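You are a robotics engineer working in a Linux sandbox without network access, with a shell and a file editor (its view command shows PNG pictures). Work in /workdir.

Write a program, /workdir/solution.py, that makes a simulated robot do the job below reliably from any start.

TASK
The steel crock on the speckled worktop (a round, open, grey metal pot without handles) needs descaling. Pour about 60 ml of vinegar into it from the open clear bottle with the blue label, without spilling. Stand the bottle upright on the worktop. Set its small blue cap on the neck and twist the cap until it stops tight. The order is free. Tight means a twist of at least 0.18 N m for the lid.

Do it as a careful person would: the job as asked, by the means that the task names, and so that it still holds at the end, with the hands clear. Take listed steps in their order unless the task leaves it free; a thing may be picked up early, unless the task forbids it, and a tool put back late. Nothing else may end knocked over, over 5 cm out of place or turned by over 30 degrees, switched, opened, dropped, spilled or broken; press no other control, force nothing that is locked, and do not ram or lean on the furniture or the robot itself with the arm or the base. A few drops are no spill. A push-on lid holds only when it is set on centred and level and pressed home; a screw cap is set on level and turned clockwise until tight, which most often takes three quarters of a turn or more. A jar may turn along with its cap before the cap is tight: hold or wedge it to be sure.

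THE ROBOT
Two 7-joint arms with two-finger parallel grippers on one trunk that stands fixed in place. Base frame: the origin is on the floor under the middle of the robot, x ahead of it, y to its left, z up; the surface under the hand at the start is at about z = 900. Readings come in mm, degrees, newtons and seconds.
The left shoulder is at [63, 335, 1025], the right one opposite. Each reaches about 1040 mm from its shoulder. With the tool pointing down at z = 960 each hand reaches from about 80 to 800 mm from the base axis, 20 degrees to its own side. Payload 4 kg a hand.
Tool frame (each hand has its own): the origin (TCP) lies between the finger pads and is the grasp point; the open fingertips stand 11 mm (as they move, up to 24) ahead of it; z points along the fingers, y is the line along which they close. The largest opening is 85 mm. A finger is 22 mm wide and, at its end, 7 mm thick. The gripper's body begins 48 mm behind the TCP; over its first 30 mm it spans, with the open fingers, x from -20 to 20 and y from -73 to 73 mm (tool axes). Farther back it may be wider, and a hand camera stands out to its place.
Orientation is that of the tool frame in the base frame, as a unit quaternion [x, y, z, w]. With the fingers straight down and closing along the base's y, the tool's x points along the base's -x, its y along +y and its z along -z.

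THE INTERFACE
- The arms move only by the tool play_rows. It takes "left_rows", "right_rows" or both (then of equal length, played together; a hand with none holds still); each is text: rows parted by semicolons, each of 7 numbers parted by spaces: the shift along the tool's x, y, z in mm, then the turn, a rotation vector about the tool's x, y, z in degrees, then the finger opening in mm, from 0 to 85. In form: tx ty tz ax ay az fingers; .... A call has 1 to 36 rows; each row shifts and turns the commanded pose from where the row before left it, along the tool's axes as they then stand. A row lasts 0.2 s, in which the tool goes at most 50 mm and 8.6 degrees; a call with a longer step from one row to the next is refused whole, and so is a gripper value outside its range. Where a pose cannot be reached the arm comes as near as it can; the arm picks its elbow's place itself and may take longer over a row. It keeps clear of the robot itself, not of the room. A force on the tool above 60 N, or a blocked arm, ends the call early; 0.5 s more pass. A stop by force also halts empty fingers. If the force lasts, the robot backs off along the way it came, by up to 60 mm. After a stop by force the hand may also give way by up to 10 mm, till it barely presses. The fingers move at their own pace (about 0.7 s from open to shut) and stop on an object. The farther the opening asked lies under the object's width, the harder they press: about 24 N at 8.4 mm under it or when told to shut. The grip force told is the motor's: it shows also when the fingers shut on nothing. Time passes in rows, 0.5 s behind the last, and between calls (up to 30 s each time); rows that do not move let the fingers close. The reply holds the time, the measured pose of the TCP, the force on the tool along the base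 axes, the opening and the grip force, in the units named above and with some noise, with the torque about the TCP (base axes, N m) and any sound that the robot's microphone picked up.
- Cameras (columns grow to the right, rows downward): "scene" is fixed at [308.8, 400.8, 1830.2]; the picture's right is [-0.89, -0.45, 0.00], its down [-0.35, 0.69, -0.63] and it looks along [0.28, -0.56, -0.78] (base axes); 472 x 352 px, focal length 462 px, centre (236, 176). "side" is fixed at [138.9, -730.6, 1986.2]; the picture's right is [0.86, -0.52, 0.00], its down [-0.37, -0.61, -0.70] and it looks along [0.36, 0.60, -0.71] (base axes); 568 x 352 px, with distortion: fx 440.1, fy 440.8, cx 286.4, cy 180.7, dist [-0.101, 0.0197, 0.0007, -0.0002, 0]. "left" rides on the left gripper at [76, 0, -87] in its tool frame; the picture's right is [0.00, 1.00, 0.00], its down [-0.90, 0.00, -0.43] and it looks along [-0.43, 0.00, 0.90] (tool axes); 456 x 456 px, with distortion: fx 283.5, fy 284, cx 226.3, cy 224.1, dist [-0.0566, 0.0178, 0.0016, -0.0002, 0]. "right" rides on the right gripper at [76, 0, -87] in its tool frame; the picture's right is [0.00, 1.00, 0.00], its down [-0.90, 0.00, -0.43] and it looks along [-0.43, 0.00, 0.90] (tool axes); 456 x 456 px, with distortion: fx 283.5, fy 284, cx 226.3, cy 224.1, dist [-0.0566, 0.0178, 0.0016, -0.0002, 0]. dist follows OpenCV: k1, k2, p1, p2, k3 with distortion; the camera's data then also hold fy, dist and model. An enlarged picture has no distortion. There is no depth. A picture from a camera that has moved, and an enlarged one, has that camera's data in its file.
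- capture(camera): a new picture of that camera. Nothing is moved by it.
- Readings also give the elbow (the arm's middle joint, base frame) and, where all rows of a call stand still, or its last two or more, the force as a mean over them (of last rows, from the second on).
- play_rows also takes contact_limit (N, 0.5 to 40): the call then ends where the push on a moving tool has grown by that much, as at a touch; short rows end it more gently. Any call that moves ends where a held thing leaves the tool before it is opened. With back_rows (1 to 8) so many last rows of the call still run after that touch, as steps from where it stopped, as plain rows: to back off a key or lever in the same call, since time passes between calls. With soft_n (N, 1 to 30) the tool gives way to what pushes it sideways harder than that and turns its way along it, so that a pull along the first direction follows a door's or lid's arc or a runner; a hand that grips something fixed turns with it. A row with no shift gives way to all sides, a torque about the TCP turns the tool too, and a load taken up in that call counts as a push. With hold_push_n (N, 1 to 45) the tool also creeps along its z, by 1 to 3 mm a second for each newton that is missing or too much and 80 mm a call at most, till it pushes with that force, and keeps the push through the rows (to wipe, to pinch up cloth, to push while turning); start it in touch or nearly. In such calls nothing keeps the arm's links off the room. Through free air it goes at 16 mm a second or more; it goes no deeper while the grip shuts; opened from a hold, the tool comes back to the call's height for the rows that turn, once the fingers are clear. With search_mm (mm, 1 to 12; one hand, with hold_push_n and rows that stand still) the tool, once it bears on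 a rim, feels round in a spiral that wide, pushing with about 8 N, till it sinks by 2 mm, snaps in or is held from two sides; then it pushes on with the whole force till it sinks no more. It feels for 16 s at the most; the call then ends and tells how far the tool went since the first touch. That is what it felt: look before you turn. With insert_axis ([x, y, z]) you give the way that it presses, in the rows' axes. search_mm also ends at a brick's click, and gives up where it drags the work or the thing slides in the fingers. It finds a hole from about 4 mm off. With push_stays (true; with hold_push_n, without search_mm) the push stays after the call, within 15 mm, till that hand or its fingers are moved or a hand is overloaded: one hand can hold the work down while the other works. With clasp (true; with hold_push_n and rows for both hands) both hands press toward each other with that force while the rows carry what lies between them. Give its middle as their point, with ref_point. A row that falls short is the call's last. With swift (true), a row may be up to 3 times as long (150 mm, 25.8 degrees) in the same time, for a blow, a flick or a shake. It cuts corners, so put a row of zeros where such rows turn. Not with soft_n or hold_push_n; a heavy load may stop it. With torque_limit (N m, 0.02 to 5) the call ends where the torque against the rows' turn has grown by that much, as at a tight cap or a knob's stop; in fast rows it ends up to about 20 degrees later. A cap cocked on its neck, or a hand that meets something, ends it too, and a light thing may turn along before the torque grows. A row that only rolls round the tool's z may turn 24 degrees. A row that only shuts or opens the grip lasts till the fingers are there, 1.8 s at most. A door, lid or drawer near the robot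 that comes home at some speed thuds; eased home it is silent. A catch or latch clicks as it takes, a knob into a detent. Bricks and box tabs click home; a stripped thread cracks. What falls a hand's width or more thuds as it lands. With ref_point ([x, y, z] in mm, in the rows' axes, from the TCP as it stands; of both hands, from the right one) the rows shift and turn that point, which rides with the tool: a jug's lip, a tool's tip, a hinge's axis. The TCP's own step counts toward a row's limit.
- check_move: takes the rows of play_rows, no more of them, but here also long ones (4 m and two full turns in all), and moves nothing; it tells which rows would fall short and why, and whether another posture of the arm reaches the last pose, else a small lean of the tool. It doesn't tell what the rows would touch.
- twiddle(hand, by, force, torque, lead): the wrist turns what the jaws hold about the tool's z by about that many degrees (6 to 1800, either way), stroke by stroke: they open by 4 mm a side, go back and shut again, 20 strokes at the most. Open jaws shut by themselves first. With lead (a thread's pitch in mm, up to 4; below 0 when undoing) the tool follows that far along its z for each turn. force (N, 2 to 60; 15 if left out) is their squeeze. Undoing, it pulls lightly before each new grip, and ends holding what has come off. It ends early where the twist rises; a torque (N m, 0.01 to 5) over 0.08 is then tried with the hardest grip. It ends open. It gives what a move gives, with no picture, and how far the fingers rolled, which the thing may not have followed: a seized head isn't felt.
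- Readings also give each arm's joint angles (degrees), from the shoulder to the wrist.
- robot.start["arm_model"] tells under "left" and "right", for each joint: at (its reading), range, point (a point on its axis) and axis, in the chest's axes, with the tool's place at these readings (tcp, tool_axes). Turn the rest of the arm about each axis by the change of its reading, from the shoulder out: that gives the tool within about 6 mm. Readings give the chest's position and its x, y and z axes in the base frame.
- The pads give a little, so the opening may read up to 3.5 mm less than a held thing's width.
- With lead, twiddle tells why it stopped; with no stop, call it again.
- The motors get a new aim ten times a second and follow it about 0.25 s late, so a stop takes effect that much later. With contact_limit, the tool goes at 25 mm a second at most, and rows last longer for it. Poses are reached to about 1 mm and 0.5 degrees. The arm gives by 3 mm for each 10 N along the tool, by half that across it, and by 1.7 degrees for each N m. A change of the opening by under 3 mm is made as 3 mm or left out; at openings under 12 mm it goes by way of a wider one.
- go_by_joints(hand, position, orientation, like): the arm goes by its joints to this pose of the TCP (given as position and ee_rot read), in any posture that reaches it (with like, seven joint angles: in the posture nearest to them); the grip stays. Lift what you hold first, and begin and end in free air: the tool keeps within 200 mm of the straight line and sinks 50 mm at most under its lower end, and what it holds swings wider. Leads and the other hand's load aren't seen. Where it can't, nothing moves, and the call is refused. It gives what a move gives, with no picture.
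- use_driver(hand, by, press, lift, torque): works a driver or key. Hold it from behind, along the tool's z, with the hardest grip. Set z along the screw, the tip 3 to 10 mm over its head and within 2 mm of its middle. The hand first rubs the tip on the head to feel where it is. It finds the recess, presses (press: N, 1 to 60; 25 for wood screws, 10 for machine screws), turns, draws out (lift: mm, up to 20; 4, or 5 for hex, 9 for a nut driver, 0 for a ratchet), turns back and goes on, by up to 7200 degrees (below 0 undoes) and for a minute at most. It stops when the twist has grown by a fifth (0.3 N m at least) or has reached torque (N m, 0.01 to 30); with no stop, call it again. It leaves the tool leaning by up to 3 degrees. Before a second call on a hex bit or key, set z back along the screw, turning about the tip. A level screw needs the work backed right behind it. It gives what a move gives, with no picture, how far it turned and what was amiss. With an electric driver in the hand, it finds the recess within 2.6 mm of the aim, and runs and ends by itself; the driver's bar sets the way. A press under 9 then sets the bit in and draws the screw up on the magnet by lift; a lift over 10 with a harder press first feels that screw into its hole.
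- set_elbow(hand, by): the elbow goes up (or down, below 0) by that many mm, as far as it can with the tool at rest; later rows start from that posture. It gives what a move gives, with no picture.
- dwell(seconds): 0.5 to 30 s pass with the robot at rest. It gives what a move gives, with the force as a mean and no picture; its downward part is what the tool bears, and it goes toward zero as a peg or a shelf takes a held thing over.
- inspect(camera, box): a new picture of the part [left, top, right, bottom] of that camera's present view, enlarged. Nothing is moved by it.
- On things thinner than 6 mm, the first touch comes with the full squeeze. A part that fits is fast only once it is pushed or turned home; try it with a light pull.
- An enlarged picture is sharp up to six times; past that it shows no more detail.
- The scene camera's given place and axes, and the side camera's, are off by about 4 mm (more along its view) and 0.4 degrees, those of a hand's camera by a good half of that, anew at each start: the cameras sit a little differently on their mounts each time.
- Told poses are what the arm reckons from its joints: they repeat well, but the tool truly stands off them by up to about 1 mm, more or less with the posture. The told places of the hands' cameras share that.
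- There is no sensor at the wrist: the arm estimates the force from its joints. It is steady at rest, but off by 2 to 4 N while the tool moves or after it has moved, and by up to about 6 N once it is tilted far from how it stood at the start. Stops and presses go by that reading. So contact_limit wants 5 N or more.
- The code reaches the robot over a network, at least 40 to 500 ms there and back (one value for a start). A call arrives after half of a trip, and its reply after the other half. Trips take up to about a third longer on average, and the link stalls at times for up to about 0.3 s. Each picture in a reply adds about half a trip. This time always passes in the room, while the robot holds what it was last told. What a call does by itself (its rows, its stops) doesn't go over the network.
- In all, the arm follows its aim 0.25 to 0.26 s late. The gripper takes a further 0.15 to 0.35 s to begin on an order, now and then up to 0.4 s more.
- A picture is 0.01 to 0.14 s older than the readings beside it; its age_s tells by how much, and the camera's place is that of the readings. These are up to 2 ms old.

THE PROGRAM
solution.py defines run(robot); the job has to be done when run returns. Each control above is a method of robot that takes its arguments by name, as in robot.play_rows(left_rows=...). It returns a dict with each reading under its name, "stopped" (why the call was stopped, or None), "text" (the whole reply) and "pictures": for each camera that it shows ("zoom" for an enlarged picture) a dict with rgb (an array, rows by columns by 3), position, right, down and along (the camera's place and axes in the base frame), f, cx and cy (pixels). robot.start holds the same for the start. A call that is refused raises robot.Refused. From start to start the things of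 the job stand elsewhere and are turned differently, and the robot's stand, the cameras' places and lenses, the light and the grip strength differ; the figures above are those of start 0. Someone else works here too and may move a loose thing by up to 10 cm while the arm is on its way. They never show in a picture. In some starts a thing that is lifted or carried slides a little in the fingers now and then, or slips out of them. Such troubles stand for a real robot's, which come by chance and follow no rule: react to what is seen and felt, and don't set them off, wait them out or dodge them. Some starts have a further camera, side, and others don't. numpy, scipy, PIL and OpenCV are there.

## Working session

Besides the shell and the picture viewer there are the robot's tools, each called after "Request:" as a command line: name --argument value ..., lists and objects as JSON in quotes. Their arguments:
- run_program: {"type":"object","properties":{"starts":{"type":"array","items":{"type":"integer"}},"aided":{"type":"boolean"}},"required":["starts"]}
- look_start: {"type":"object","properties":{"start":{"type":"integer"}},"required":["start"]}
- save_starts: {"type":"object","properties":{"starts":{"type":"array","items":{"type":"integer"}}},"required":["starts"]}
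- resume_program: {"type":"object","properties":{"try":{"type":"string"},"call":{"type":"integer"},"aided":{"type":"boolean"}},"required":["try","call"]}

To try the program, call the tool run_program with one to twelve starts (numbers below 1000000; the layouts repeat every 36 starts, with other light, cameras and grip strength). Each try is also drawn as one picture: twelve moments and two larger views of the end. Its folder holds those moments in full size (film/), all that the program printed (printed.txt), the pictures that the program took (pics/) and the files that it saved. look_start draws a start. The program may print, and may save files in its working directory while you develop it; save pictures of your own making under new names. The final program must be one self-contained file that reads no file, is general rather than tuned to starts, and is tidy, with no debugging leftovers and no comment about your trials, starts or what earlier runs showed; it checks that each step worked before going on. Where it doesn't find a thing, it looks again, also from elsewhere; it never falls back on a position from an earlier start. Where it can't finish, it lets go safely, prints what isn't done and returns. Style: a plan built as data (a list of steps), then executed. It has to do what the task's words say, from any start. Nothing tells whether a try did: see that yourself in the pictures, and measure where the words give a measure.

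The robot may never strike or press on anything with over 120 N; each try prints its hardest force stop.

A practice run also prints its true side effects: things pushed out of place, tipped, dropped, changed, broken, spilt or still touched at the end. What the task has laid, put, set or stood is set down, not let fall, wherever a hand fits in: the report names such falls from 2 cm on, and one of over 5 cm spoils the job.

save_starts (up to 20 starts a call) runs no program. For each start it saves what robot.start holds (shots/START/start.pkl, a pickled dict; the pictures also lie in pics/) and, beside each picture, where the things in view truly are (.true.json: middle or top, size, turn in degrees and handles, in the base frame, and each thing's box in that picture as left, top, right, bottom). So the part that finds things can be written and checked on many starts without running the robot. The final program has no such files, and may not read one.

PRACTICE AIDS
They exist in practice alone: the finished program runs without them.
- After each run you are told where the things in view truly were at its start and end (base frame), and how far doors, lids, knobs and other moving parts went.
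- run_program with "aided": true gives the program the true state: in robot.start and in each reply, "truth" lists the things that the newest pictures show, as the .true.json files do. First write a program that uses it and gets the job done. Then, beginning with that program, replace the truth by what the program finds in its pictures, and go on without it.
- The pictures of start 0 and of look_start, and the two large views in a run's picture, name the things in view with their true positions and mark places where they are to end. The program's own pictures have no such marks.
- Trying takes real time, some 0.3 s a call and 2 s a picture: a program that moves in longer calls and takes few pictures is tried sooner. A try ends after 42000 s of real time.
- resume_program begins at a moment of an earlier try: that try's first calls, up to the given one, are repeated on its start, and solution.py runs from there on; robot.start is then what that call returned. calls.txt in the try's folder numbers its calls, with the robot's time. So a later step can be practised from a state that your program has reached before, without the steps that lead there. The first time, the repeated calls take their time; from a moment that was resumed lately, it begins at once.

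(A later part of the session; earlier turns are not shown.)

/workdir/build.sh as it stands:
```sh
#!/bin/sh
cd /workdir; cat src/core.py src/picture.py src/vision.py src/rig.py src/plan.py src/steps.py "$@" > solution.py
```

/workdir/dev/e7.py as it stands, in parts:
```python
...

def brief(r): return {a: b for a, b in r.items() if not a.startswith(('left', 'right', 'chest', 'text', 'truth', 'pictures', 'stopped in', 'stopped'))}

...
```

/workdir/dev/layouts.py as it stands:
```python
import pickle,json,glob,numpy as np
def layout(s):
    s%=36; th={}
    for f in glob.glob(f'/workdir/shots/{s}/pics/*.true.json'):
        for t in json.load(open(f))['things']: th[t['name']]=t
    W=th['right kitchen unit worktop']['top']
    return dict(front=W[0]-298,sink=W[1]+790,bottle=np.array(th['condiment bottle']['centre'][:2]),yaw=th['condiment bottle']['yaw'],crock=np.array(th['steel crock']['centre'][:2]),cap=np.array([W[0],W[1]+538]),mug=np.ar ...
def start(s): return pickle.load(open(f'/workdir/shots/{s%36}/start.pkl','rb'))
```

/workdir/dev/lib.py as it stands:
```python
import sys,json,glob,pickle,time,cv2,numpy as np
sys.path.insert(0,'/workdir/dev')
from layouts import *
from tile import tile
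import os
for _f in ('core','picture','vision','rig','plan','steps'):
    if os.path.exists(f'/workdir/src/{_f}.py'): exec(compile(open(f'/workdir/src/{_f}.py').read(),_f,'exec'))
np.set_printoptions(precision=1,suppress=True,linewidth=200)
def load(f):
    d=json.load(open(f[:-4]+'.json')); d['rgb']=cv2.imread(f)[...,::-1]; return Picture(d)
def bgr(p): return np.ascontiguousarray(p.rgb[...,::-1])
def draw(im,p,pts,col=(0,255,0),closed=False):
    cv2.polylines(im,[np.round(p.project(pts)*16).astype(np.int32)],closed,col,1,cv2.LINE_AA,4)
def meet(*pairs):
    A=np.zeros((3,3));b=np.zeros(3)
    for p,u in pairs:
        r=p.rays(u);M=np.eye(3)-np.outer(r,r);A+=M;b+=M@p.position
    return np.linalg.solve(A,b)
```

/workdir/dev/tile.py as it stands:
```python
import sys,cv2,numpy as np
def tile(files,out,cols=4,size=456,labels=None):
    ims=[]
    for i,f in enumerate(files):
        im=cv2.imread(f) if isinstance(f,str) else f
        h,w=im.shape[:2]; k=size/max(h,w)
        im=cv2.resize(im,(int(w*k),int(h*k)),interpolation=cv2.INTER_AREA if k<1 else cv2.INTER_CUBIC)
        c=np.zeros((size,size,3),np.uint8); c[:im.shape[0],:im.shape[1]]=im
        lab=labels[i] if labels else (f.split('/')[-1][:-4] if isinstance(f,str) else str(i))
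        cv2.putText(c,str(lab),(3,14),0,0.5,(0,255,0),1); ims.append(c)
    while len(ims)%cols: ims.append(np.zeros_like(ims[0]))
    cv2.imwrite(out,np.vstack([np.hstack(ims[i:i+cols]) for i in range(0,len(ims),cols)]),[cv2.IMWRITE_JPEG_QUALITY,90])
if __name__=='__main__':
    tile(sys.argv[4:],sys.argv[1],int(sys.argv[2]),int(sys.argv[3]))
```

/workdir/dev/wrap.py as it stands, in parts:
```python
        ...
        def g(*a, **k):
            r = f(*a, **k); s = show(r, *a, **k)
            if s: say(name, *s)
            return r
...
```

```bash
cd /workdir; for s in 7216; do echo "--- $s"; grep -E "==|FAILED|sight|set_down|choose_hand|NO VIEW|yaw|REFUSED|__init__|judge" runs/027_start$s/diag.txt | sed -E 's/np.float64//g; s/stopped in //' | cut -c1-150 | sed -n '20,70p'; done; sed -n 199,406p src/core.py
```

```text
--- 7216
43 set_down [414.5 -75.    0. ] -105.0 35.0 tcp [413.9 -74.2 958.1]
43 == steady the bottle t 65.1 real 257
46 sight left bottle True [-2.7 -3.2]
48 == take the cap t 72.6 real 288
56 sight right cap True [ 0.8 -3.5]
62 {'yaw': (-60.0), 'pitch': (90.0), 'neck_yaw': (-60.0), 'safe': (1.4255123728546935)}
62 == set the cap on the neck t 104.7 real 435
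70 FAILED row 7 (right hand): the held thing left the tool; the commanded pose is now the measured one
70 == take the cap t 116.7 real 483
74 judge_cap [133.8 498.8] 0.29 [0. 0. 1.] 0 0 true -58.0 180
75 judge_cap [172. 535.] 0.26 [0. 0. 1.] 0 0 true -58.0 180
75 sight right cap False [205.8 264.5]
78 judge_cap [305. 792.] 0.27 [0. 0. 1.] 0 0 true -58.0 180
78 sight right cap False [205.8 264.5]
81 sight right cap False [205.8 264.5]
89 judge_cap [507.8 582.5] 0.26 [0. 0. 1.] 0 0 true -58.0 180
89 sight right cap False [205.8 264.5]
89 FAILED the cap is not to be seen
89 == free the hands t 147.6 real 640
91 == find the things t 153.2 real 660
95 judge_cap [2.  0.4] 0.94 [-0. -0. -1.] -180 1 true -58.0 180
95 sight left cap True [2.  0.4]
95 == turn the cap the right way up t 158.1 real 686
97 judge_cap [ 0.2 -2.1] 0.92 [-0. -0. -1.] -180 2 true -58.0 180
97 sight left cap True [ 0.2 -2.1]
100 judge_cap [0.7 1.7] 0.95 [-0. -0. -1.] -180 3 true -58.0 180
100 sight right cap True [0.7 1.7]
100 choose_hand right safe 1.29 None -60.0 None None
111 judge_cap [ 0.5 -3.8] 0.91 [-0. -0. -1.] -180 4 true -58.0 180
111 sight right cap True [ 0.5 -3.8]
120 turn_cap_over {'yaw': -60.0, 'pitch': 33.0, 'swivel': 0.0, 'tip': 90.0, 'spot': [557.0, -380.0, 0.1], 'safe': 1.3}
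124 judge_cap [0.4 1.3] 0.95 [-0.5  0.9  0. ] 120 1 true 30.0 90
124 sight left cap True [0.4 1.3]
127 judge_cap [-1.2  0.7] 0.86 [-0.5  0.9  0. ] 120 2 true 30.0 90
127 sight right cap True [-1.2  0.7]
127 choose_hand right safe 1.50 None 119.99999999999999 None None
136 judge_cap [-0.1  2.6] 0.97 [-0.5  0.9  0. ] 120 3 true 30.0 90
136 sight right cap True [-0.1  2.6]
145 turn_cap_over {'yaw': 120.0, 'pitch': 123.0, 'swivel': -30.0, 'tip': -90.0, 'spot': [557.0, -330.0, 0.0], 'safe': 1.5}
148 judge_cap [-1.1  0.6] 0.73 [0. 0. 1.] 0 1 true 82.0 0
148 sight left cap True [-1.1  0.6]
151 judge_cap [2.7 0.6] 0.99 [0. 0. 1.] 0 2 true 82.0 0
151 sight right cap True [2.7 0.6]
151 == take the bottle t 278.6 real 1124
151 choose_hand left safe 1.50 -105.0 None None None
157 sight left bottle True [-2.2 -2.9]
159 sight left bottle True [-2.4 -2.7]
164 == carry the bottle to the crock t 297.7 real 1200
164 == choose a place for the bottle t 297.7 real 1200
165 judge_cap [3.7 2.2] 0.99 [0. 0. 1.] 0 3 true 82.0 0
165 sight right cap True [3.7 2.2]
class Arm:
    """Kinematics of one arm, for many postures at once."""
    LINKS = [(1, 3, 0.3, 50), (1, 3, 0.55, 50), (1, 3, 0.8, 52), (3, 5, 0.0, 68), (3, 5, 0.25, 50),
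             (3, 5, 0.5, 48), (3, 5, 0.75, 50), (5, 6, 0.0, 60), (5, 6, 0.4, 46), (5, 6, 0.75, 44)]

    def __init__(self, start, name):
        model, chest = start["arm_model"][name], np.array(start["chest axes"]).T
        origin = np.array(start["chest position"])
        self.axis = unit(np.array(model["axis"]) @ chest.T)
        self.point = np.array(model["point"]) @ chest.T + origin
        self.zero = np.array(model["at"])
        self.low, self.high = np.array(model["range"]).T
        self.tcp = chest @ model["tcp"] + origin
        self.axes = Rotation.from_matrix(chest @ np.array(model["tool_axes"]).T).as_matrix()
        self.cross = [np.cross(np.eye(3), a) for a in self.axis]
        self.random = np.random.default_rng(0)

    def forward(self, q):
        """The tool's place and axes, and each joint's axis and place."""
        angle = np.radians(np.atleast_2d(q) - self.zero)
        sin, cos = np.sin(angle)[..., None, None], np.cos(angle)[..., None, None]
        turn, shift = np.tile(np.eye(3), (len(angle), 1, 1)), np.zeros((len(angle), 3))
        axes, points = [], []
        for i, k in enumerate(self.cross):
            axes.append(turn @ self.axis[i])
            points.append(turn @ self.point[i] + shift)
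            turn = turn @ (np.eye(3) + sin[:, i] * k + (1 - cos[:, i]) * (k @ k))
            shift = points[-1] - turn @ self.point[i]
        return turn @ self.tcp + shift, turn @ self.axes, np.stack(axes, 1), np.stack(points, 1)

    def follow(self, q, p, axes, rounds=2, free=(1,) * 7):
        """Least motion of the free joints from q to a pose, as the arm itself moves; and what is missing."""
        for left in range(rounds, -1, -1):
            tcp, now, joint_axes, points = self.forward(q)
            twist = np.cross(now, axes, axis=-2).sum(-1) / 2
            away = np.einsum("...ij,...ij->...", now, axes) < 1
            twist[away] = unit(twist[away] + 1e-6)
            error = np.hstack([(p - tcp) / 300, twist])
            if not left:
                return q, np.linalg.norm(error, axis=1) * 300
            jac = np.concatenate([np.cross(joint_axes, tcp[:, None] - points) / 300, joint_axes], 2) * np.c_[list(free)]
            square = jac.transpose(0, 2, 1) @ jac + 1e-4 * np.eye(6)
            step = (jac @ np.linalg.solve(square, error[..., None]))[..., 0]
            q = q + np.degrees(step / np.maximum(1, 2 * np.abs(step).max(1, keepdims=True)))

    def slack(self, q):
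        """Degrees to the nearest joint limit."""
        return np.minimum(q - self.low, self.high - q).min(-1)

    def seeds(self, count):
        """Varied postures with the elbow up, to start the search for a pose from."""
        low, high = [-80, 5, -80, 30, -170, -110, -170], [80, 60, 80, 130, 170, 110, 170]
        return self.random.uniform(low, high, (count, 7))

    def balls(self, q, opening, load=None):
        """Centres and radii of balls that cover the arm, the hand and what it holds."""
        tcp, axes, _, points = self.forward(q)
        local, radii = hand_balls(opening)
        if load is not None:
            local, radii = np.vstack([local, load[0]]), np.r_[radii, load[1]]
        links = np.stack([points[:, a] * (1 - t) + points[:, b] * t for a, b, t, _ in self.LINKS], 1)
        centres = np.concatenate([links, tcp[:, None] + local @ axes.transpose(0, 2, 1)], 1)
        return centres, np.r_[[link[3] for link in self.LINKS], radii]


def box_gap(points, low, high):
    out = np.maximum(np.array(low) - points, points - np.array(high))
    return np.linalg.norm(np.maximum(out, 0), axis=-1) + np.minimum(out.max(-1), 0)


class Room:
    """What an arm has to keep clear of: furniture, upright cylinders and the other arm."""

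    def __init__(self, front, sink, cylinders=(), balls=None, floor=TOP):
        far = 1e4
        self.front, self.sink, self.floor, self.cylinders, self.balls = front, sink, floor, list(cylinders), balls
        self.boxes = [([front + WORKTOP_DEPTH - 20, -far, 0], [far, far, far]),
                      ([front + CABINET_FROM, -far, CABINET_Z], [far, far, far]),
                      ([front + TAP_FROM, sink + TAP_SIDE, 0], [far, sink + TAP_SIDE + 90, TAP_Z]),
                      ([-far, -far, 0], [-150, far, far]), ([-far, -55, 0], [15, 55, far]),
                      ([-far, -60, 1460], [45, 60, far])]

    def gap(self, centres, radii):
        """The least free space round each set of balls; less is needed over the bare top."""
        x, y, z = np.moveaxis(centres, -1, 0)
        gap = np.hypot(np.maximum(self.front - 40 - x, 0), np.maximum(z - self.floor, 0)) + 20
        for low, high in self.boxes:
            gap = np.minimum(gap, box_gap(centres, low, high))
        for cx, cy, radius, height in self.cylinders:
            out, above = np.hypot(x - cx, y - cy) - radius, z - TOP - height
            gap = np.minimum(gap, np.hypot(np.maximum(out, 0), np.maximum(above, 0)) + 8)
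        if self.balls is not None:
            others, sizes = self.balls
            square = (centres ** 2).sum(-1)[..., None] - 2 * centres @ others.T + (others ** 2).sum(-1)
            gap = np.minimum(gap, (np.sqrt(np.maximum(square, 0)) - sizes).min(-1) - 15)
        return (gap - radii).min(-1)


def safety(arm, q, room, opening, load=None):
    """1 and more is ample room and joint range, 0 is none."""
    centres, radii = arm.balls(q, opening, load)
    outer = slice(7, None)
    own = np.linalg.norm(centres[:, outer, None] - centres[:, None, :2], axis=-1).min(-1) - 50
    base = np.hypot(np.linalg.norm(centres[:, outer, :2] - arm.point[0, :2], axis=-1),
                    np.maximum(centres[:, outer, 2] - arm.point[1, 2], 0)) - 60
    gap = np.minimum(room.gap(centres, radii), (np.minimum(own, base) - radii[outer]).min(-1))
    reach = apart(centres[:, outer], arm.point[0]).max(-1)
    return np.min([(gap - 10) / 15, (arm.slack(q) - 2) / 10, (950 - reach) / 60], 0)


class Routes:
    """Many candidate routes of one arm, grown together and thinned out as they go."""

    def __init__(self, arm, q):
        self.arm, self.q = arm, np.atleast_2d(np.array(q, float))
        self.p, self.axes = arm.forward(self.q)[:2]
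        self.safe, self.cost = np.full(len(self.q), 1.5), np.zeros(len(self.q))
        self.notes = {"trace": np.zeros((len(self.q), 0, 7))}

    def __len__(self):
        return len(self.q)

    def __getitem__(self, name):
        return self.notes[name]

    def keep(self, index):
        self.q, self.p, self.axes = self.q[index], self.p[index], self.axes[index]
        self.safe, self.cost = self.safe[index], self.cost[index]
        self.notes = {name: value[index] for name, value in self.notes.items()}
        return self

    def fork(self, **choices):
        """Branch every route over all combinations of these choices."""
        for name, values in choices.items():
            values, count = np.array(values, float), len(self)
            self.keep(np.repeat(np.arange(count), len(values)))
            self.notes[name] = values[np.tile(np.arange(len(values)), count)]
        return self

    def worth(self):
        return np.minimum(self.safe, 1) + 0.2 * np.minimum(self.safe, 1.5) - self.cost

    def best(self, count):
        return self.keep(np.argsort(-self.worth())[:count])

    def clear_of(self, room, opening, load, missing):
        """Keep the routes that have reached their pose and stand free in this room."""
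        now = np.where(missing < 2, safety(self.arm, self.q, room, opening, load), -1)
        self.safe, self.cost = np.minimum(self.safe, now), self.cost + np.maximum(1.5 - now, 0) / 50
        return self.keep(self.safe > 0)

    def traced(self):
        self.notes["trace"] = np.concatenate([self["trace"], self.q[:, None]], 1)
        return self

    def jump(self, p, axes, room, opening=OPEN):
        """Begin at these poses, each route keeping the swivel of its upper arm."""
        if not len(self):
            return self
        p, axes = np.broadcast_to(p, self.p.shape), np.broadcast_to(axes, self.axes.shape)
        q, missing = self.arm.follow(self.q, p, axes, 20, free=(1, 1, 0, 1, 1, 1, 1))
        self.q, self.p, self.axes = (q + 180) % 360 - 180, p, axes
        self.notes["posture"] = self.q
        elbow = self.arm.forward(self.q)[3][:, 3]
        self.cost = self.cost + np.maximum(1330 - elbow[:, 2], 0) / 1500 + (self.q[:, 1] < 0) * 0.2
        return self.clear_of(room, opening, None, missing).traced()

    def go(self, goals, room, opening=OPEN, load=None):
        """Go on along straight lines through the goals."""
        self.notes["to"] = np.stack([np.broadcast_to(p, self.p.shape) for p, _ in goals], 1)
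        self.notes["to_axes"] = np.stack([np.broadcast_to(axes, self.axes.shape) for _, axes in goals], 1)
        for leg in range(len(goals)):
            left = steps_for(self.p, self.axes, self["to"][:, leg], self["to_axes"][:, leg], 30, 9) if len(self) else 0
            while left and len(self):
                self.p, self.axes = between(self.p, self.axes, self["to"][:, leg], self["to_axes"][:, leg], 1 / left)
                q, missing = self.arm.follow(self.q, self.p, self.axes)
                self.cost = self.cost + np.abs(q - self.q).max(1) / 2500
                self.q, left = q, left - 1
                self.clear_of(room, opening, load, missing)
            self.traced()
        return self

    def winner(self):
        """The best route's notes, or None."""
        if not len(self):
            return None
        best = np.argmax(self.worth())
        notes = {**self.notes, "safe": self.safe, "worth": self.worth()}
        return {name: value[best] for name, value in notes.items()}


def joint_path(arm, q0, q1, room, opening, attempt=0):
    """Postures from q0 to q1, straight in the joints or by way of one more posture."""
    rng = arm.random
    vias = (q0 + q1) / 2 + np.vstack([np.zeros(7), rng.normal(0, 1, (600, 7)) * rng.uniform(10, 50, (600, 1))])
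    t = np.linspace(0, 1, 13)[:, None, None]
    paths = np.concatenate([q0 + (vias - q0) * t, (vias + (q1 - vias) * t)[1:]])
    ends = safety(arm, np.array([q0, q1]), room, opening).min()
    safe = safety(arm, paths[1:-1].reshape(-1, 7), room, opening).reshape(-1, len(vias)).min(0)
    length = np.linalg.norm(vias - q0, axis=1) + np.linalg.norm(vias - q1, axis=1)
    best = np.argmax(np.minimum(safe, 1.2) - np.abs(length - length[0] - 40 * attempt) / 200)
    if safe[best] < min(0.2, ends - 0.1):
        return None
    hops = []
    for a, b in [(q0, q1)] if best == 0 else [(q0, vias[best]), (vias[best], q1)]:
        count = int(np.ceil(np.abs(b - a).max() / 50))
        hops += [a + (b - a) * (i + 1) / count for i in range(count)]
    return hops
```

```bash
cd /workdir; cat > dev/lv.py <<'E'
from lib import *
# holder close-ups of the bottle: first two and those right after the pour
ims=[];labs=[]
for run in sorted(glob.glob(f'/workdir/runs/{sys.argv[1]}_*')):
    calls=[l.split() for l in open(run+'/calls.txt') if l[0].isdigit()]
    fs=[]
    for f in sorted(glob.glob(run+'/pics/*_zoom.json')):
        d=json.load(open(f))
        if -0.7<d['along'][2]<-0.45 and 450<d['f']<760 and d['position'][2]<1250 and d['cy']>100: fs.append((int(f[-13:-10]),d['f'],f[:-5]+'.png'))
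    fs=[f for f in fs if abs(f[1]-np.median([g[1] for g in fs]))<40]
    n=[f[0] for f in fs]; gaps=np.diff(n)
    print(run[-13:],n)
    k=int(np.argmax(gaps>=9)) if (gaps>=9).any() else len(fs)-2
    for j in 1,min(k+2,len(fs)-1):
        p=load(fs[j][2]); ims.append(bgr(p)); labs.append(f'{run[-4:]} {fs[j][0]}')
tile(ims,'/workdir/v/a.png',4,400,labs)
E
cd dev; python lv.py 026
```

```text
026_start5112 [55, 57, 59, 63, 67, 71, 87, 89, 91, 94, 96]
026_start5151 [60, 62, 64, 68, 72, 76, 93, 95, 97, 100, 240, 242, 246, 248]
026_start5194 [56, 58, 60, 64, 67, 83, 84, 87, 89]
026_start5239 [59, 61, 64, 67, 83, 85, 87, 90]
026_start5281 [46, 48, 51, 55, 73, 74, 77, 79]
026_start5326 [47, 49, 51, 55, 59, 77, 78, 81, 83, 86, 139, 141, 143, 168, 170, 172, 175, 178, 180, 182]
```

View /workdir/v/a.png

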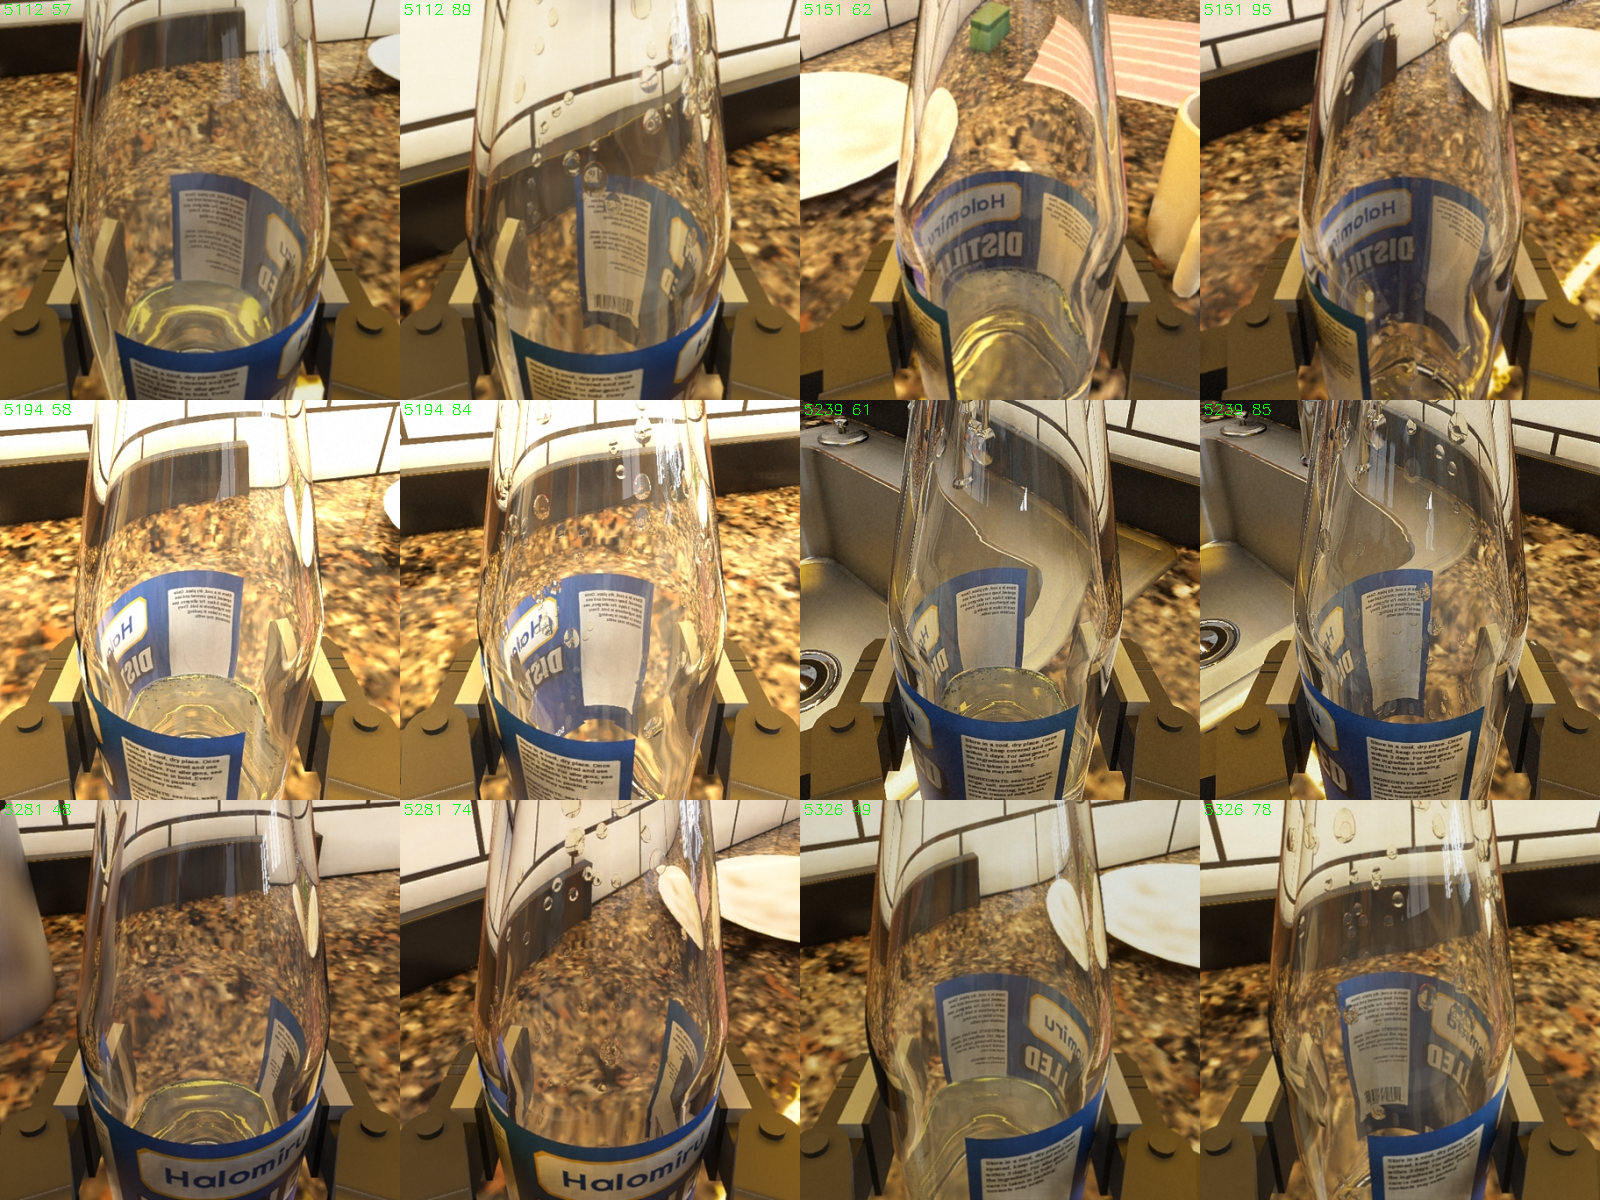

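```bash
cd /workdir; ./build.sh; sed -n 75,167p src/core.py; awk 'length>120' solution.py; python -m pyflakes solution.py 2>&1 | head; python - <<'E'
import ast,re
s=open('/workdir/solution.py').read(); t=ast.parse(s)
names=[n.name for n in ast.walk(t) if isinstance(n,(ast.FunctionDef,ast.ClassDef))]+re.findall(r'\b[A-Z][A-Z_]{2,}\b',s)
print([n for n in set(names) if len(re.findall(r'\b'+n+r'\b',s))<2])
E
diff bak/final_v1.py solution.py
```

```text
def bearing(v):
    return np.degrees(np.arctan2(v[..., 1], v[..., 0]))


def apart(a, b):
    """The level distance between places."""
    return np.hypot(a[..., 0] - b[..., 0], a[..., 1] - b[..., 1])


def at_height(xy, z):
    xy = np.asarray(xy, float)
    return np.stack(np.broadcast_arrays(xy[..., 0], xy[..., 1], z), -1)


def tool_axes(yaw, pitch, roll=0.0):
    """Fingers toward `yaw`, `pitch` below level; the camera is on top at a roll of 0."""
    pitch, roll = np.radians(pitch)[..., None], np.radians(roll)[..., None]
    z = heading(yaw) * np.cos(pitch) - UP * np.sin(pitch)
    top = heading(yaw) * np.sin(pitch) + UP * np.cos(pitch)
    x = top * np.cos(roll) + np.cross(z, top) * np.sin(roll)
    return np.stack(np.broadcast_arrays(x, np.cross(z, x), z), -1)


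def turn_between(a, b):
    """The turn from axes a to axes b, as a rotation vector in a's own frame."""
    return Rotation.from_matrix(np.swapaxes(a, -1, -2) @ b).as_rotvec(degrees=True)


def between(p0, axes0, p1, axes1, t):
    turn = Rotation.from_rotvec(turn_between(axes0, axes1) * t, degrees=True).as_matrix()
    return p0 + (p1 - p0) * t, axes0 @ turn


def steps_for(p0, axes0, p1, axes1, shift, turn):
    far = np.linalg.norm(p1 - p0, axis=-1).max() / shift
    round_ = np.linalg.norm(turn_between(axes0, axes1), axis=-1).max() / turn
    return int(max(1, np.ceil(far), np.ceil(round_)))


def looking(eye, target, roll):
    """The tool's pose with its camera at `eye` and the target in view, well clear of the fingers."""
    dip = np.degrees(np.arctan2(eye[..., 2] - target[..., 2], apart(eye, target)))
    axes = tool_axes(bearing(target - eye), dip + (15 - CAMERA_TILT) * np.cos(np.radians(roll)), roll)
    return eye - axes @ CAMERA_AT, axes


class Grip:
    """Where the bottle sits in the holder, and the holder's poses that follow from it."""
    AXIS = tool_axes(0.0, GRIP_PITCH).T @ UP

    def __init__(self, height=GRIP_HEIGHT):
        self.height = height

    def point(self, height):
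        """A point on the bottle's axis, in the tool's frame."""
        return np.multiply.outer(height - self.height, self.AXIS)

    def balls(self):
        return self.point(np.array([27.0, 60, 92, 122, 148, 172])), np.array([27.0, 27, 27, 22, 16, 16])

    def roll_for(self, tilt):
        lean = np.radians(GRIP_PITCH)
        return np.degrees(np.arccos((np.cos(np.radians(tilt)) - np.sin(lean) ** 2) / np.cos(lean) ** 2))

    def upright(self, xy, yaw, lift=0.0, back=0.0):
        """The pose with the bottle's foot `lift` above xy, or `back` from there."""
        return at_height(xy, TOP + lift + self.height) - heading(yaw) * back, tool_axes(yaw, GRIP_PITCH)

    def approach(self, xy, yaw):
        """The open hand's way to a standing bottle: high and far, near, before it, round it."""
        return [self.upright(xy, yaw, lift, back) for lift, back in ((165, 110), (95, 55), (0, 55), (0, 0))]

    def carry(self, p, axes, xy, yaw, lift):
        """The way from a pose to over xy, with the bottle's foot `lift` above the worktop."""
        return [self.upright(p, bearing(axes[..., 2]), lift), self.upright(xy, yaw, lift)]

    def beside(self, crock, yaw, side):
        """Where the bottle is upright before it is rolled toward the crock."""
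        return crock + heading(yaw + 90.0 * side) * 155.0 + heading(yaw) * 15.0

    def pouring(self, crock, yaw, side, roll):
        """The pose, rolled to one side, with the lip over the crock's middle."""
        axes = tool_axes(yaw, GRIP_PITCH, side * roll)
        axis = axes @ self.AXIS
        outward = unit(axis * [1, 1, 0])
        under = unit(axis * axis[..., 2:] - UP)
        tilt = np.degrees(np.arccos(axis[..., 2]))
        lip = at_height(crock, TOP + CROCK_H + np.interp(tilt, [60, 75, 90], [52, 34, 22]))
        lip = lip - outward * np.interp(tilt, [60, 80], [22, 9])[..., None]
        return lip - under * MOUTH_R - axes @ self.point(BOTTLE_H), axes


python3.13: No module named pyflakes
['__len__', '__getitem__']
26,27c26,27
< # The cap's lower edge over the worktop: on the bottle's rim, and sunk onto the thread.
< CAP_ON_RIM, CAP_SEATED = BOTTLE_H, 175.0
---
> # The cap's lower edge over the worktop, once it has sunk onto the thread.
> CAP_SEATED = 175.0
509,512c509,513
< def cap_score(picture, feet, margin):
<     """How much of the outline of a blue cap shows at each of these places."""
<     angles = np.arange(-172.5, 180, 15)
<     near = np.abs(angles) < 90
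---
> def cap_outlines(picture, feet, step, *growths):
>     """Points on the outline of an upright cap at each of these places, grown by so many mm."""
>     angles = np.arange(step / 2 - 180, 180, step)
>     return [round_about(picture, feet, angles, CAP_R + grown, np.where(np.abs(angles) < 90, -grown, CAP_H + grown))
>             for grown in growths]
514,515d514
<     def outline(grown):
<         return round_about(picture, feet, angles, CAP_R + grown, np.where(near, -grown, CAP_H + grown))
517c516,518
<     inner = outline(-margin)
---
> def cap_score(picture, feet, margin):
>     """How much of the outline of a blue cap shows at each of these places."""
>     inner, outer = cap_outlines(picture, feet, 15, -margin, margin)
519c520
<     return contrast(picture, picture.blue, inner, outline(margin), 0.4).mean(-1) * np.clip(0.6 + 3 * blue, 0.2, 1)
---
>     return contrast(picture, picture.blue, inner, outer, 0.4).mean(-1) * np.clip(0.6 + 3 * blue, 0.2, 1)
522,524c523,527
< def bottle_score(picture, feet, margin):
<     """How much of the blue ring on a bottle's neck, with the label under it, shows at each of these places."""
<     angles, blue = np.arange(-105, 106, 15), picture.blue
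---
> def held_score(picture, feet, margin):
>     """Like cap_score for a cap between the fingers, and sharp enough to tell its height by its size."""
>     inner, outer = cap_outlines(picture, feet, 10, 0.3 - margin / 2, 0.3 + margin / 2)
>     return contrast(picture, picture.blue, inner, outer, 1.5).mean(-1)
> 
525a529,530
> def ring_score(picture, feet, margin):
>     """How much of the blue ring on a bottle's neck shows at each of these places."""
527c532
<         return round_about(picture, feet, angles, RING_R + grown, height)
---
>         return round_about(picture, feet, np.arange(-105, 106, 15), RING_R + grown, height)
529c534
<     inset = min(margin, 1.5)
---
>     inset, blue = min(margin, 1.5), picture.blue
532,533c537,544
<     wall = round_about(picture, feet, np.tile(np.arange(-75, 76, 30), 4), BOTTLE_R - 2, np.repeat([15, 35, 55, 75], 6))
<     beside = round_about(picture, feet, np.tile([-90, 90], 4), 45, np.repeat([15, 35, 55, 75], 2))
---
>     return (2 * outer_side + inner_side).mean(-1) / 3
> 
> 
> def bottle_score(picture, feet, margin):
>     """How much of a bottle's ring, with the label under it, shows at each of these places."""
>     heights, blue = [15, 35, 55, 75], picture.blue
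>     wall = round_about(picture, feet, np.tile(np.arange(-75, 76, 30), 4), BOTTLE_R - 2, np.repeat(heights, 6))
>     beside = round_about(picture, feet, np.tile([-90, 90], 4), 45, np.repeat(heights, 2))
535c546
<     return (2 * outer_side + inner_side).mean(-1) / 3 * np.clip(np.nan_to_num(0.6 + 2.5 * label, nan=0.9), 0.5, 1)
---
>     return ring_score(picture, feet, margin) * np.clip(np.nan_to_num(0.6 + 2.5 * label, nan=0.9), 0.5, 1)
1065c1076
<         self.cap_route = self.cap_held = None
---
>         self.cap_route = self.cap_held = self.top_as_seen = None
1337,1339c1348,1350
<     def cap_at(self, guess):
<         """Where the helper's camera shows the cap, near a guess and at its height."""
<         return fit(self.rig.close_up(self.helper, guess + UP * 9, 36), "cap", guess, (8, 8, 0), 2)[0]
---
>     def cap_in_hand(self, guess):
>         """Where the helper's camera shows the cap between the fingers, and how well."""
>         return fit(self.rig.close_up(self.helper, guess + UP * 9, 36), "cap", guess, (9, 9, 9), 1, held_score)
1342c1353
<         """How far the held cap shows off the place where it was taken."""
---
>         """How far the held cap shows off the place where it was taken, if it shows clearly."""
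1345c1356,1357
<         return self.cap_at(foot) - foot
---
>         seen, score = self.cap_in_hand(foot)
>         return (seen - foot) * (score > 0.3)
1376,1377c1388,1389
<         p, axes = rig.pose(hand)
<         self.cap_held = axes.T @ (self.cap_at(cap) - p)
---
>         seen, (p, axes) = self.cap_in_hand(cap)[0], rig.pose(hand)
>         self.cap_held, self.top_as_seen = axes.T @ (seen - p), seen[2]
1452c1464
<         self.way_out[hand] = [(p + UP * CAP_HOVER, axes), (route["above"], axes)]
---
>         self.cap_held, self.way_out[hand] = None, [(p + UP * CAP_HOVER, axes), (route["above"], axes)]
1471a1484,1490
>     def find_neck(self):
>         """Where the helper's camera shows the bottle's rim, with the same error as it shows the held cap."""
>         guess = at_height(self.scene.place["bottle"], self.top_as_seen)
>         picture = self.rig.close_up(self.helper, guess + UP * RING_HIGH, 45)
>         foot, score = fit(picture, "bottle", guess, (20, 20, 0), 1, ring_score)
>         return (foot if score > 0.3 else guess) + UP * BOTTLE_H
> 
1480,1484c1499,1503
<         # A cap that seems shifted may have slid sideways or upward, so half of the shift is believed.
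<         tries = self.mishaps["seat"]
<         aside = heading(yaw) * (0, 4, -4)[tries % 3] - self.cap_shift() / 2
<         neck, score = fit(rig.close_up(hand, bottle + UP * RING_HIGH, 45), "bottle", bottle, (16, 16, 0), 2)
<         on_rim = at_height((neck if score > 0.3 else bottle) + aside, TOP + CAP_ON_RIM) - axes @ self.cap_held
---
>         shift, misses = self.cap_shift(), self.mishaps["seat"]
>         if shift[2] > 4.5 or np.linalg.norm(shift) > 8:
>             self.put_cap_back()
>             raise Failed("the cap slid in the fingers")
>         on_rim = self.find_neck() + heading(yaw) * (0, 3, 0, -3)[misses % 4] - shift - axes @ self.cap_held
1488c1507
<         if tries or on_rim[2] - rig.pose(hand)[0][2] < 8:
---
>         if misses or on_rim[2] - rig.pose(hand)[0][2] < 8:
1491a1511,1512
>             if misses % 2 and self.has_cap():
>                 self.put_cap_back()
1558c1579
<     Step("set the cap on the neck", Job.seat_cap, 6, "take the cap"),
---
>     Step("set the cap on the neck", Job.seat_cap, 8, "take the cap"),
```

```bash
cd /workdir; cp solution.py bak/final_v2.py
```

```text
(no output)
```

Request:
run_program --starts '[5402,5553,5704,5856,6007]'

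```text
start 5402: the program ran to its end; ended at 285 s after 130 calls; force stops 0; side effects: none; picture: runs/028_start5402/film.png
truly, at the start (base frame, mm): condiment bottle middle [405.0, 34.0, 993.0], turned 174.0 degrees; steel crock middle [722.0, -141.0, 962.0], turned 163.0 degrees; right kitchen unit worktop top [580.0, -518.0, 900.0], turned -90.0 degrees; lid middle [580.0, 20.0, 909.0], turned -90.0 degrees
truly, at the end (base frame, mm): condiment bottle middle [463.0, -277.0, 993.0], turned 177.0 degrees; steel crock middle [722.0, -141.0, 962.0], turned 163.0 degrees; right kitchen unit worktop top [580.0, -518.0, 900.0], turned -90.0 degrees; lid middle [463.0, -277.0, 1080.0], turned -35.0 degrees; mug middle [423.0, -484.0, 944.0], turned 79.0 degrees; plate middle [740.0, -500.0, 911.0], turned -90.0 degrees
truly, parts that move: tap spout turns from 0 (shut) to 60 (open) degrees: 0 at the start, 0 to 0 on the way, 0 at the end; tap lever turns from 0 (shut) to 40 (open) degrees: 0 at the start, 0 to 0 on the way, 0 at the end
Done.

start 5553: the program ran to its end; ended at 274 s after 123 calls; force stops 0; side effects: none; picture: runs/028_start5553/film.png
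truly, at the start (base frame, mm): condiment bottle middle [431.0, -86.0, 993.0], turned 96.0 degrees; steel crock middle [662.0, -149.0, 962.0], turned -5.0 degrees; lid middle [630.0, 20.0, 909.0], turned -90.0 degrees
truly, at the end (base frame, mm): condiment bottle middle [515.0, -227.0, 993.0], turned 126.0 degrees; steel crock middle [662.0, -149.0, 962.0], turned -5.0 degrees; right kitchen unit worktop top [630.0, -518.0, 900.0], turned -90.0 degrees; lid middle [515.0, -227.0, 1080.0], turned -32.0 degrees; mug middle [473.0, -558.0, 944.0], turned 79.0 degrees
Done.

start 5704: the program ran to its end; ended at 289 s after 131 calls; force stops 0; side effects: none; picture: runs/028_start5704/film.png
truly, at the start (base frame, mm): condiment bottle middle [417.0, -72.0, 993.0], turned -169.0 degrees; steel crock middle [811.0, -50.0, 962.0], turned -12.0 degrees; right kitchen unit worktop top [630.0, -568.0, 900.0], turned -90.0 degrees; lid middle [630.0, -30.0, 909.0], turned -90.0 degrees
truly, at the end (base frame, mm): condiment bottle middle [514.0, -229.0, 993.0], turned -138.0 degrees; steel crock middle [811.0, -50.0, 962.0], turned -12.0 degrees; right kitchen unit worktop top [630.0, -568.0, 900.0], turned -90.0 degrees; lid middle [514.0, -229.0, 1080.0], turned -111.0 degrees; dishwasher program dial middle [333.0, -155.0, 777.0], turned to 0.0 degrees (shut 0.0, open 240.0); mug middle [473.0, -594.0, 944.0], turned 79.0 degrees
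truly, parts that move: dishwasher program dial turns from 0 (shut) to 240 (open) degrees: 0 at the start, 0 to 0 on the way, 0 at the end
carry the bottle to the crock: the crock stands elsewhere now
Done.

start 5856: the program ran to its end; ended at 267 s after 137 calls; force stops 0; side effects: none; picture: runs/028_start5856/film.png
truly, at the start (base frame, mm): condiment bottle middle [583.0, -507.0, 993.0], turned -85.0 degrees; steel crock middle [745.0, -305.0, 962.0], turned 97.0 degrees; right kitchen unit worktop top [630.0, -518.0, 900.0], turned -90.0 degrees; lid middle [630.0, 20.0, 909.0], turned -90.0 degrees; mug middle [473.0, -606.0, 944.0], turned 80.0 degrees
truly, at the end (base frame, mm): condiment bottle middle [556.0, 166.0, 993.0], turned 20.0 degrees; steel crock middle [745.0, -305.0, 962.0], turned 97.0 degrees; right kitchen unit worktop top [630.0, -518.0, 900.0], turned -90.0 degrees; lid middle [556.0, 166.0, 1080.0], turned 28.0 degrees; dishwasher program dial middle [333.0, -105.0, 777.0], turned to 0.0 degrees (shut 0.0, open 240.0)
truly, parts that move: dishwasher start button slides from 0 (shut) to 2 (open) mm: -0 at the start, -0 to -0 on the way, -0 at the end; top kitchen unit pan drawer slides from 0 (shut) to 475 (open) mm: 0 at the start, 0 to 0 on the way, 0 at the end; middle kitchen unit pan drawer slides from 0 (shut) to 475 (open) mm: 0 at the start, 0 to 0 on the way, 0 at the end; dishwasher program dial turns from 0 (shut) to 240 (open) degrees: 0 at the start, 0 to 0 on the way, 0 at the end; tap lever turns from 0 (shut) to 40 (open) degrees: 0 at the start, 0 to 0 on the way, 0 at the end; tap spout turns from 0 (shut) to 60 (open) degrees: 0 at the start, 0 to 0 on the way, 0 at the end
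Done.

start 6007: the program ran to its end; ended at 273 s after 137 calls; force stops 0; side effects: none; picture: runs/028_start6007/film.png
truly, at the start (base frame, mm): condiment bottle middle [644.0, -257.0, 993.0], turned -171.0 degrees; steel crock middle [674.0, -110.0, 962.0], turned -163.0 degrees; right kitchen unit worktop top [680.0, -518.0, 900.0], turned -90.0 degrees; mug middle [523.0, -577.0, 944.0], turned 79.0 degrees; lid middle [680.0, 20.0, 909.0], turned -90.0 degrees
truly, at the end (base frame, mm): condiment bottle middle [479.0, 22.0, 993.0], turned -137.0 degrees; steel crock middle [674.0, -110.0, 962.0], turned -163.0 degrees; right kitchen unit worktop top [680.0, -518.0, 900.0], turned -90.0 degrees; lid middle [479.0, 22.0, 1080.0], turned -12.0 degrees; dishwasher program dial middle [383.0, -105.0, 777.0], turned to 0.0 degrees (shut 0.0, open 240.0)
truly, parts that move: dishwasher program dial turns from 0 (shut) to 240 (open) degrees: 0 at the start, 0 to 0 on the way, 0 at the end; top kitchen unit pan drawer slides from 0 (shut) to 475 (open) mm: 0 at the start, 0 to 0 on the way, 0 at the end
Done.
```

```bash
cd /workdir; cmp solution.py bak/final_v2.py && echo same; cd dev; python lv.py 028; ls /workdir | head -50
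```

```text
same
028_start5402 [59, 61, 64, 68, 72, 89, 90, 93]
028_start5553 [54, 56, 59, 63, 80, 81, 84]
028_start5704 [49, 51, 61, 65, 69, 87, 88, 91, 93]
028_start5856 [60, 62, 64, 68, 83, 84, 87, 89, 92, 94, 97]
028_start6007 [56, 58, 60, 64, 79, 80, 83, 85, 88]
bak
build.sh
dev
mont.py
pics
runs
shots
solution.py
src
start0
summ.py
v
```

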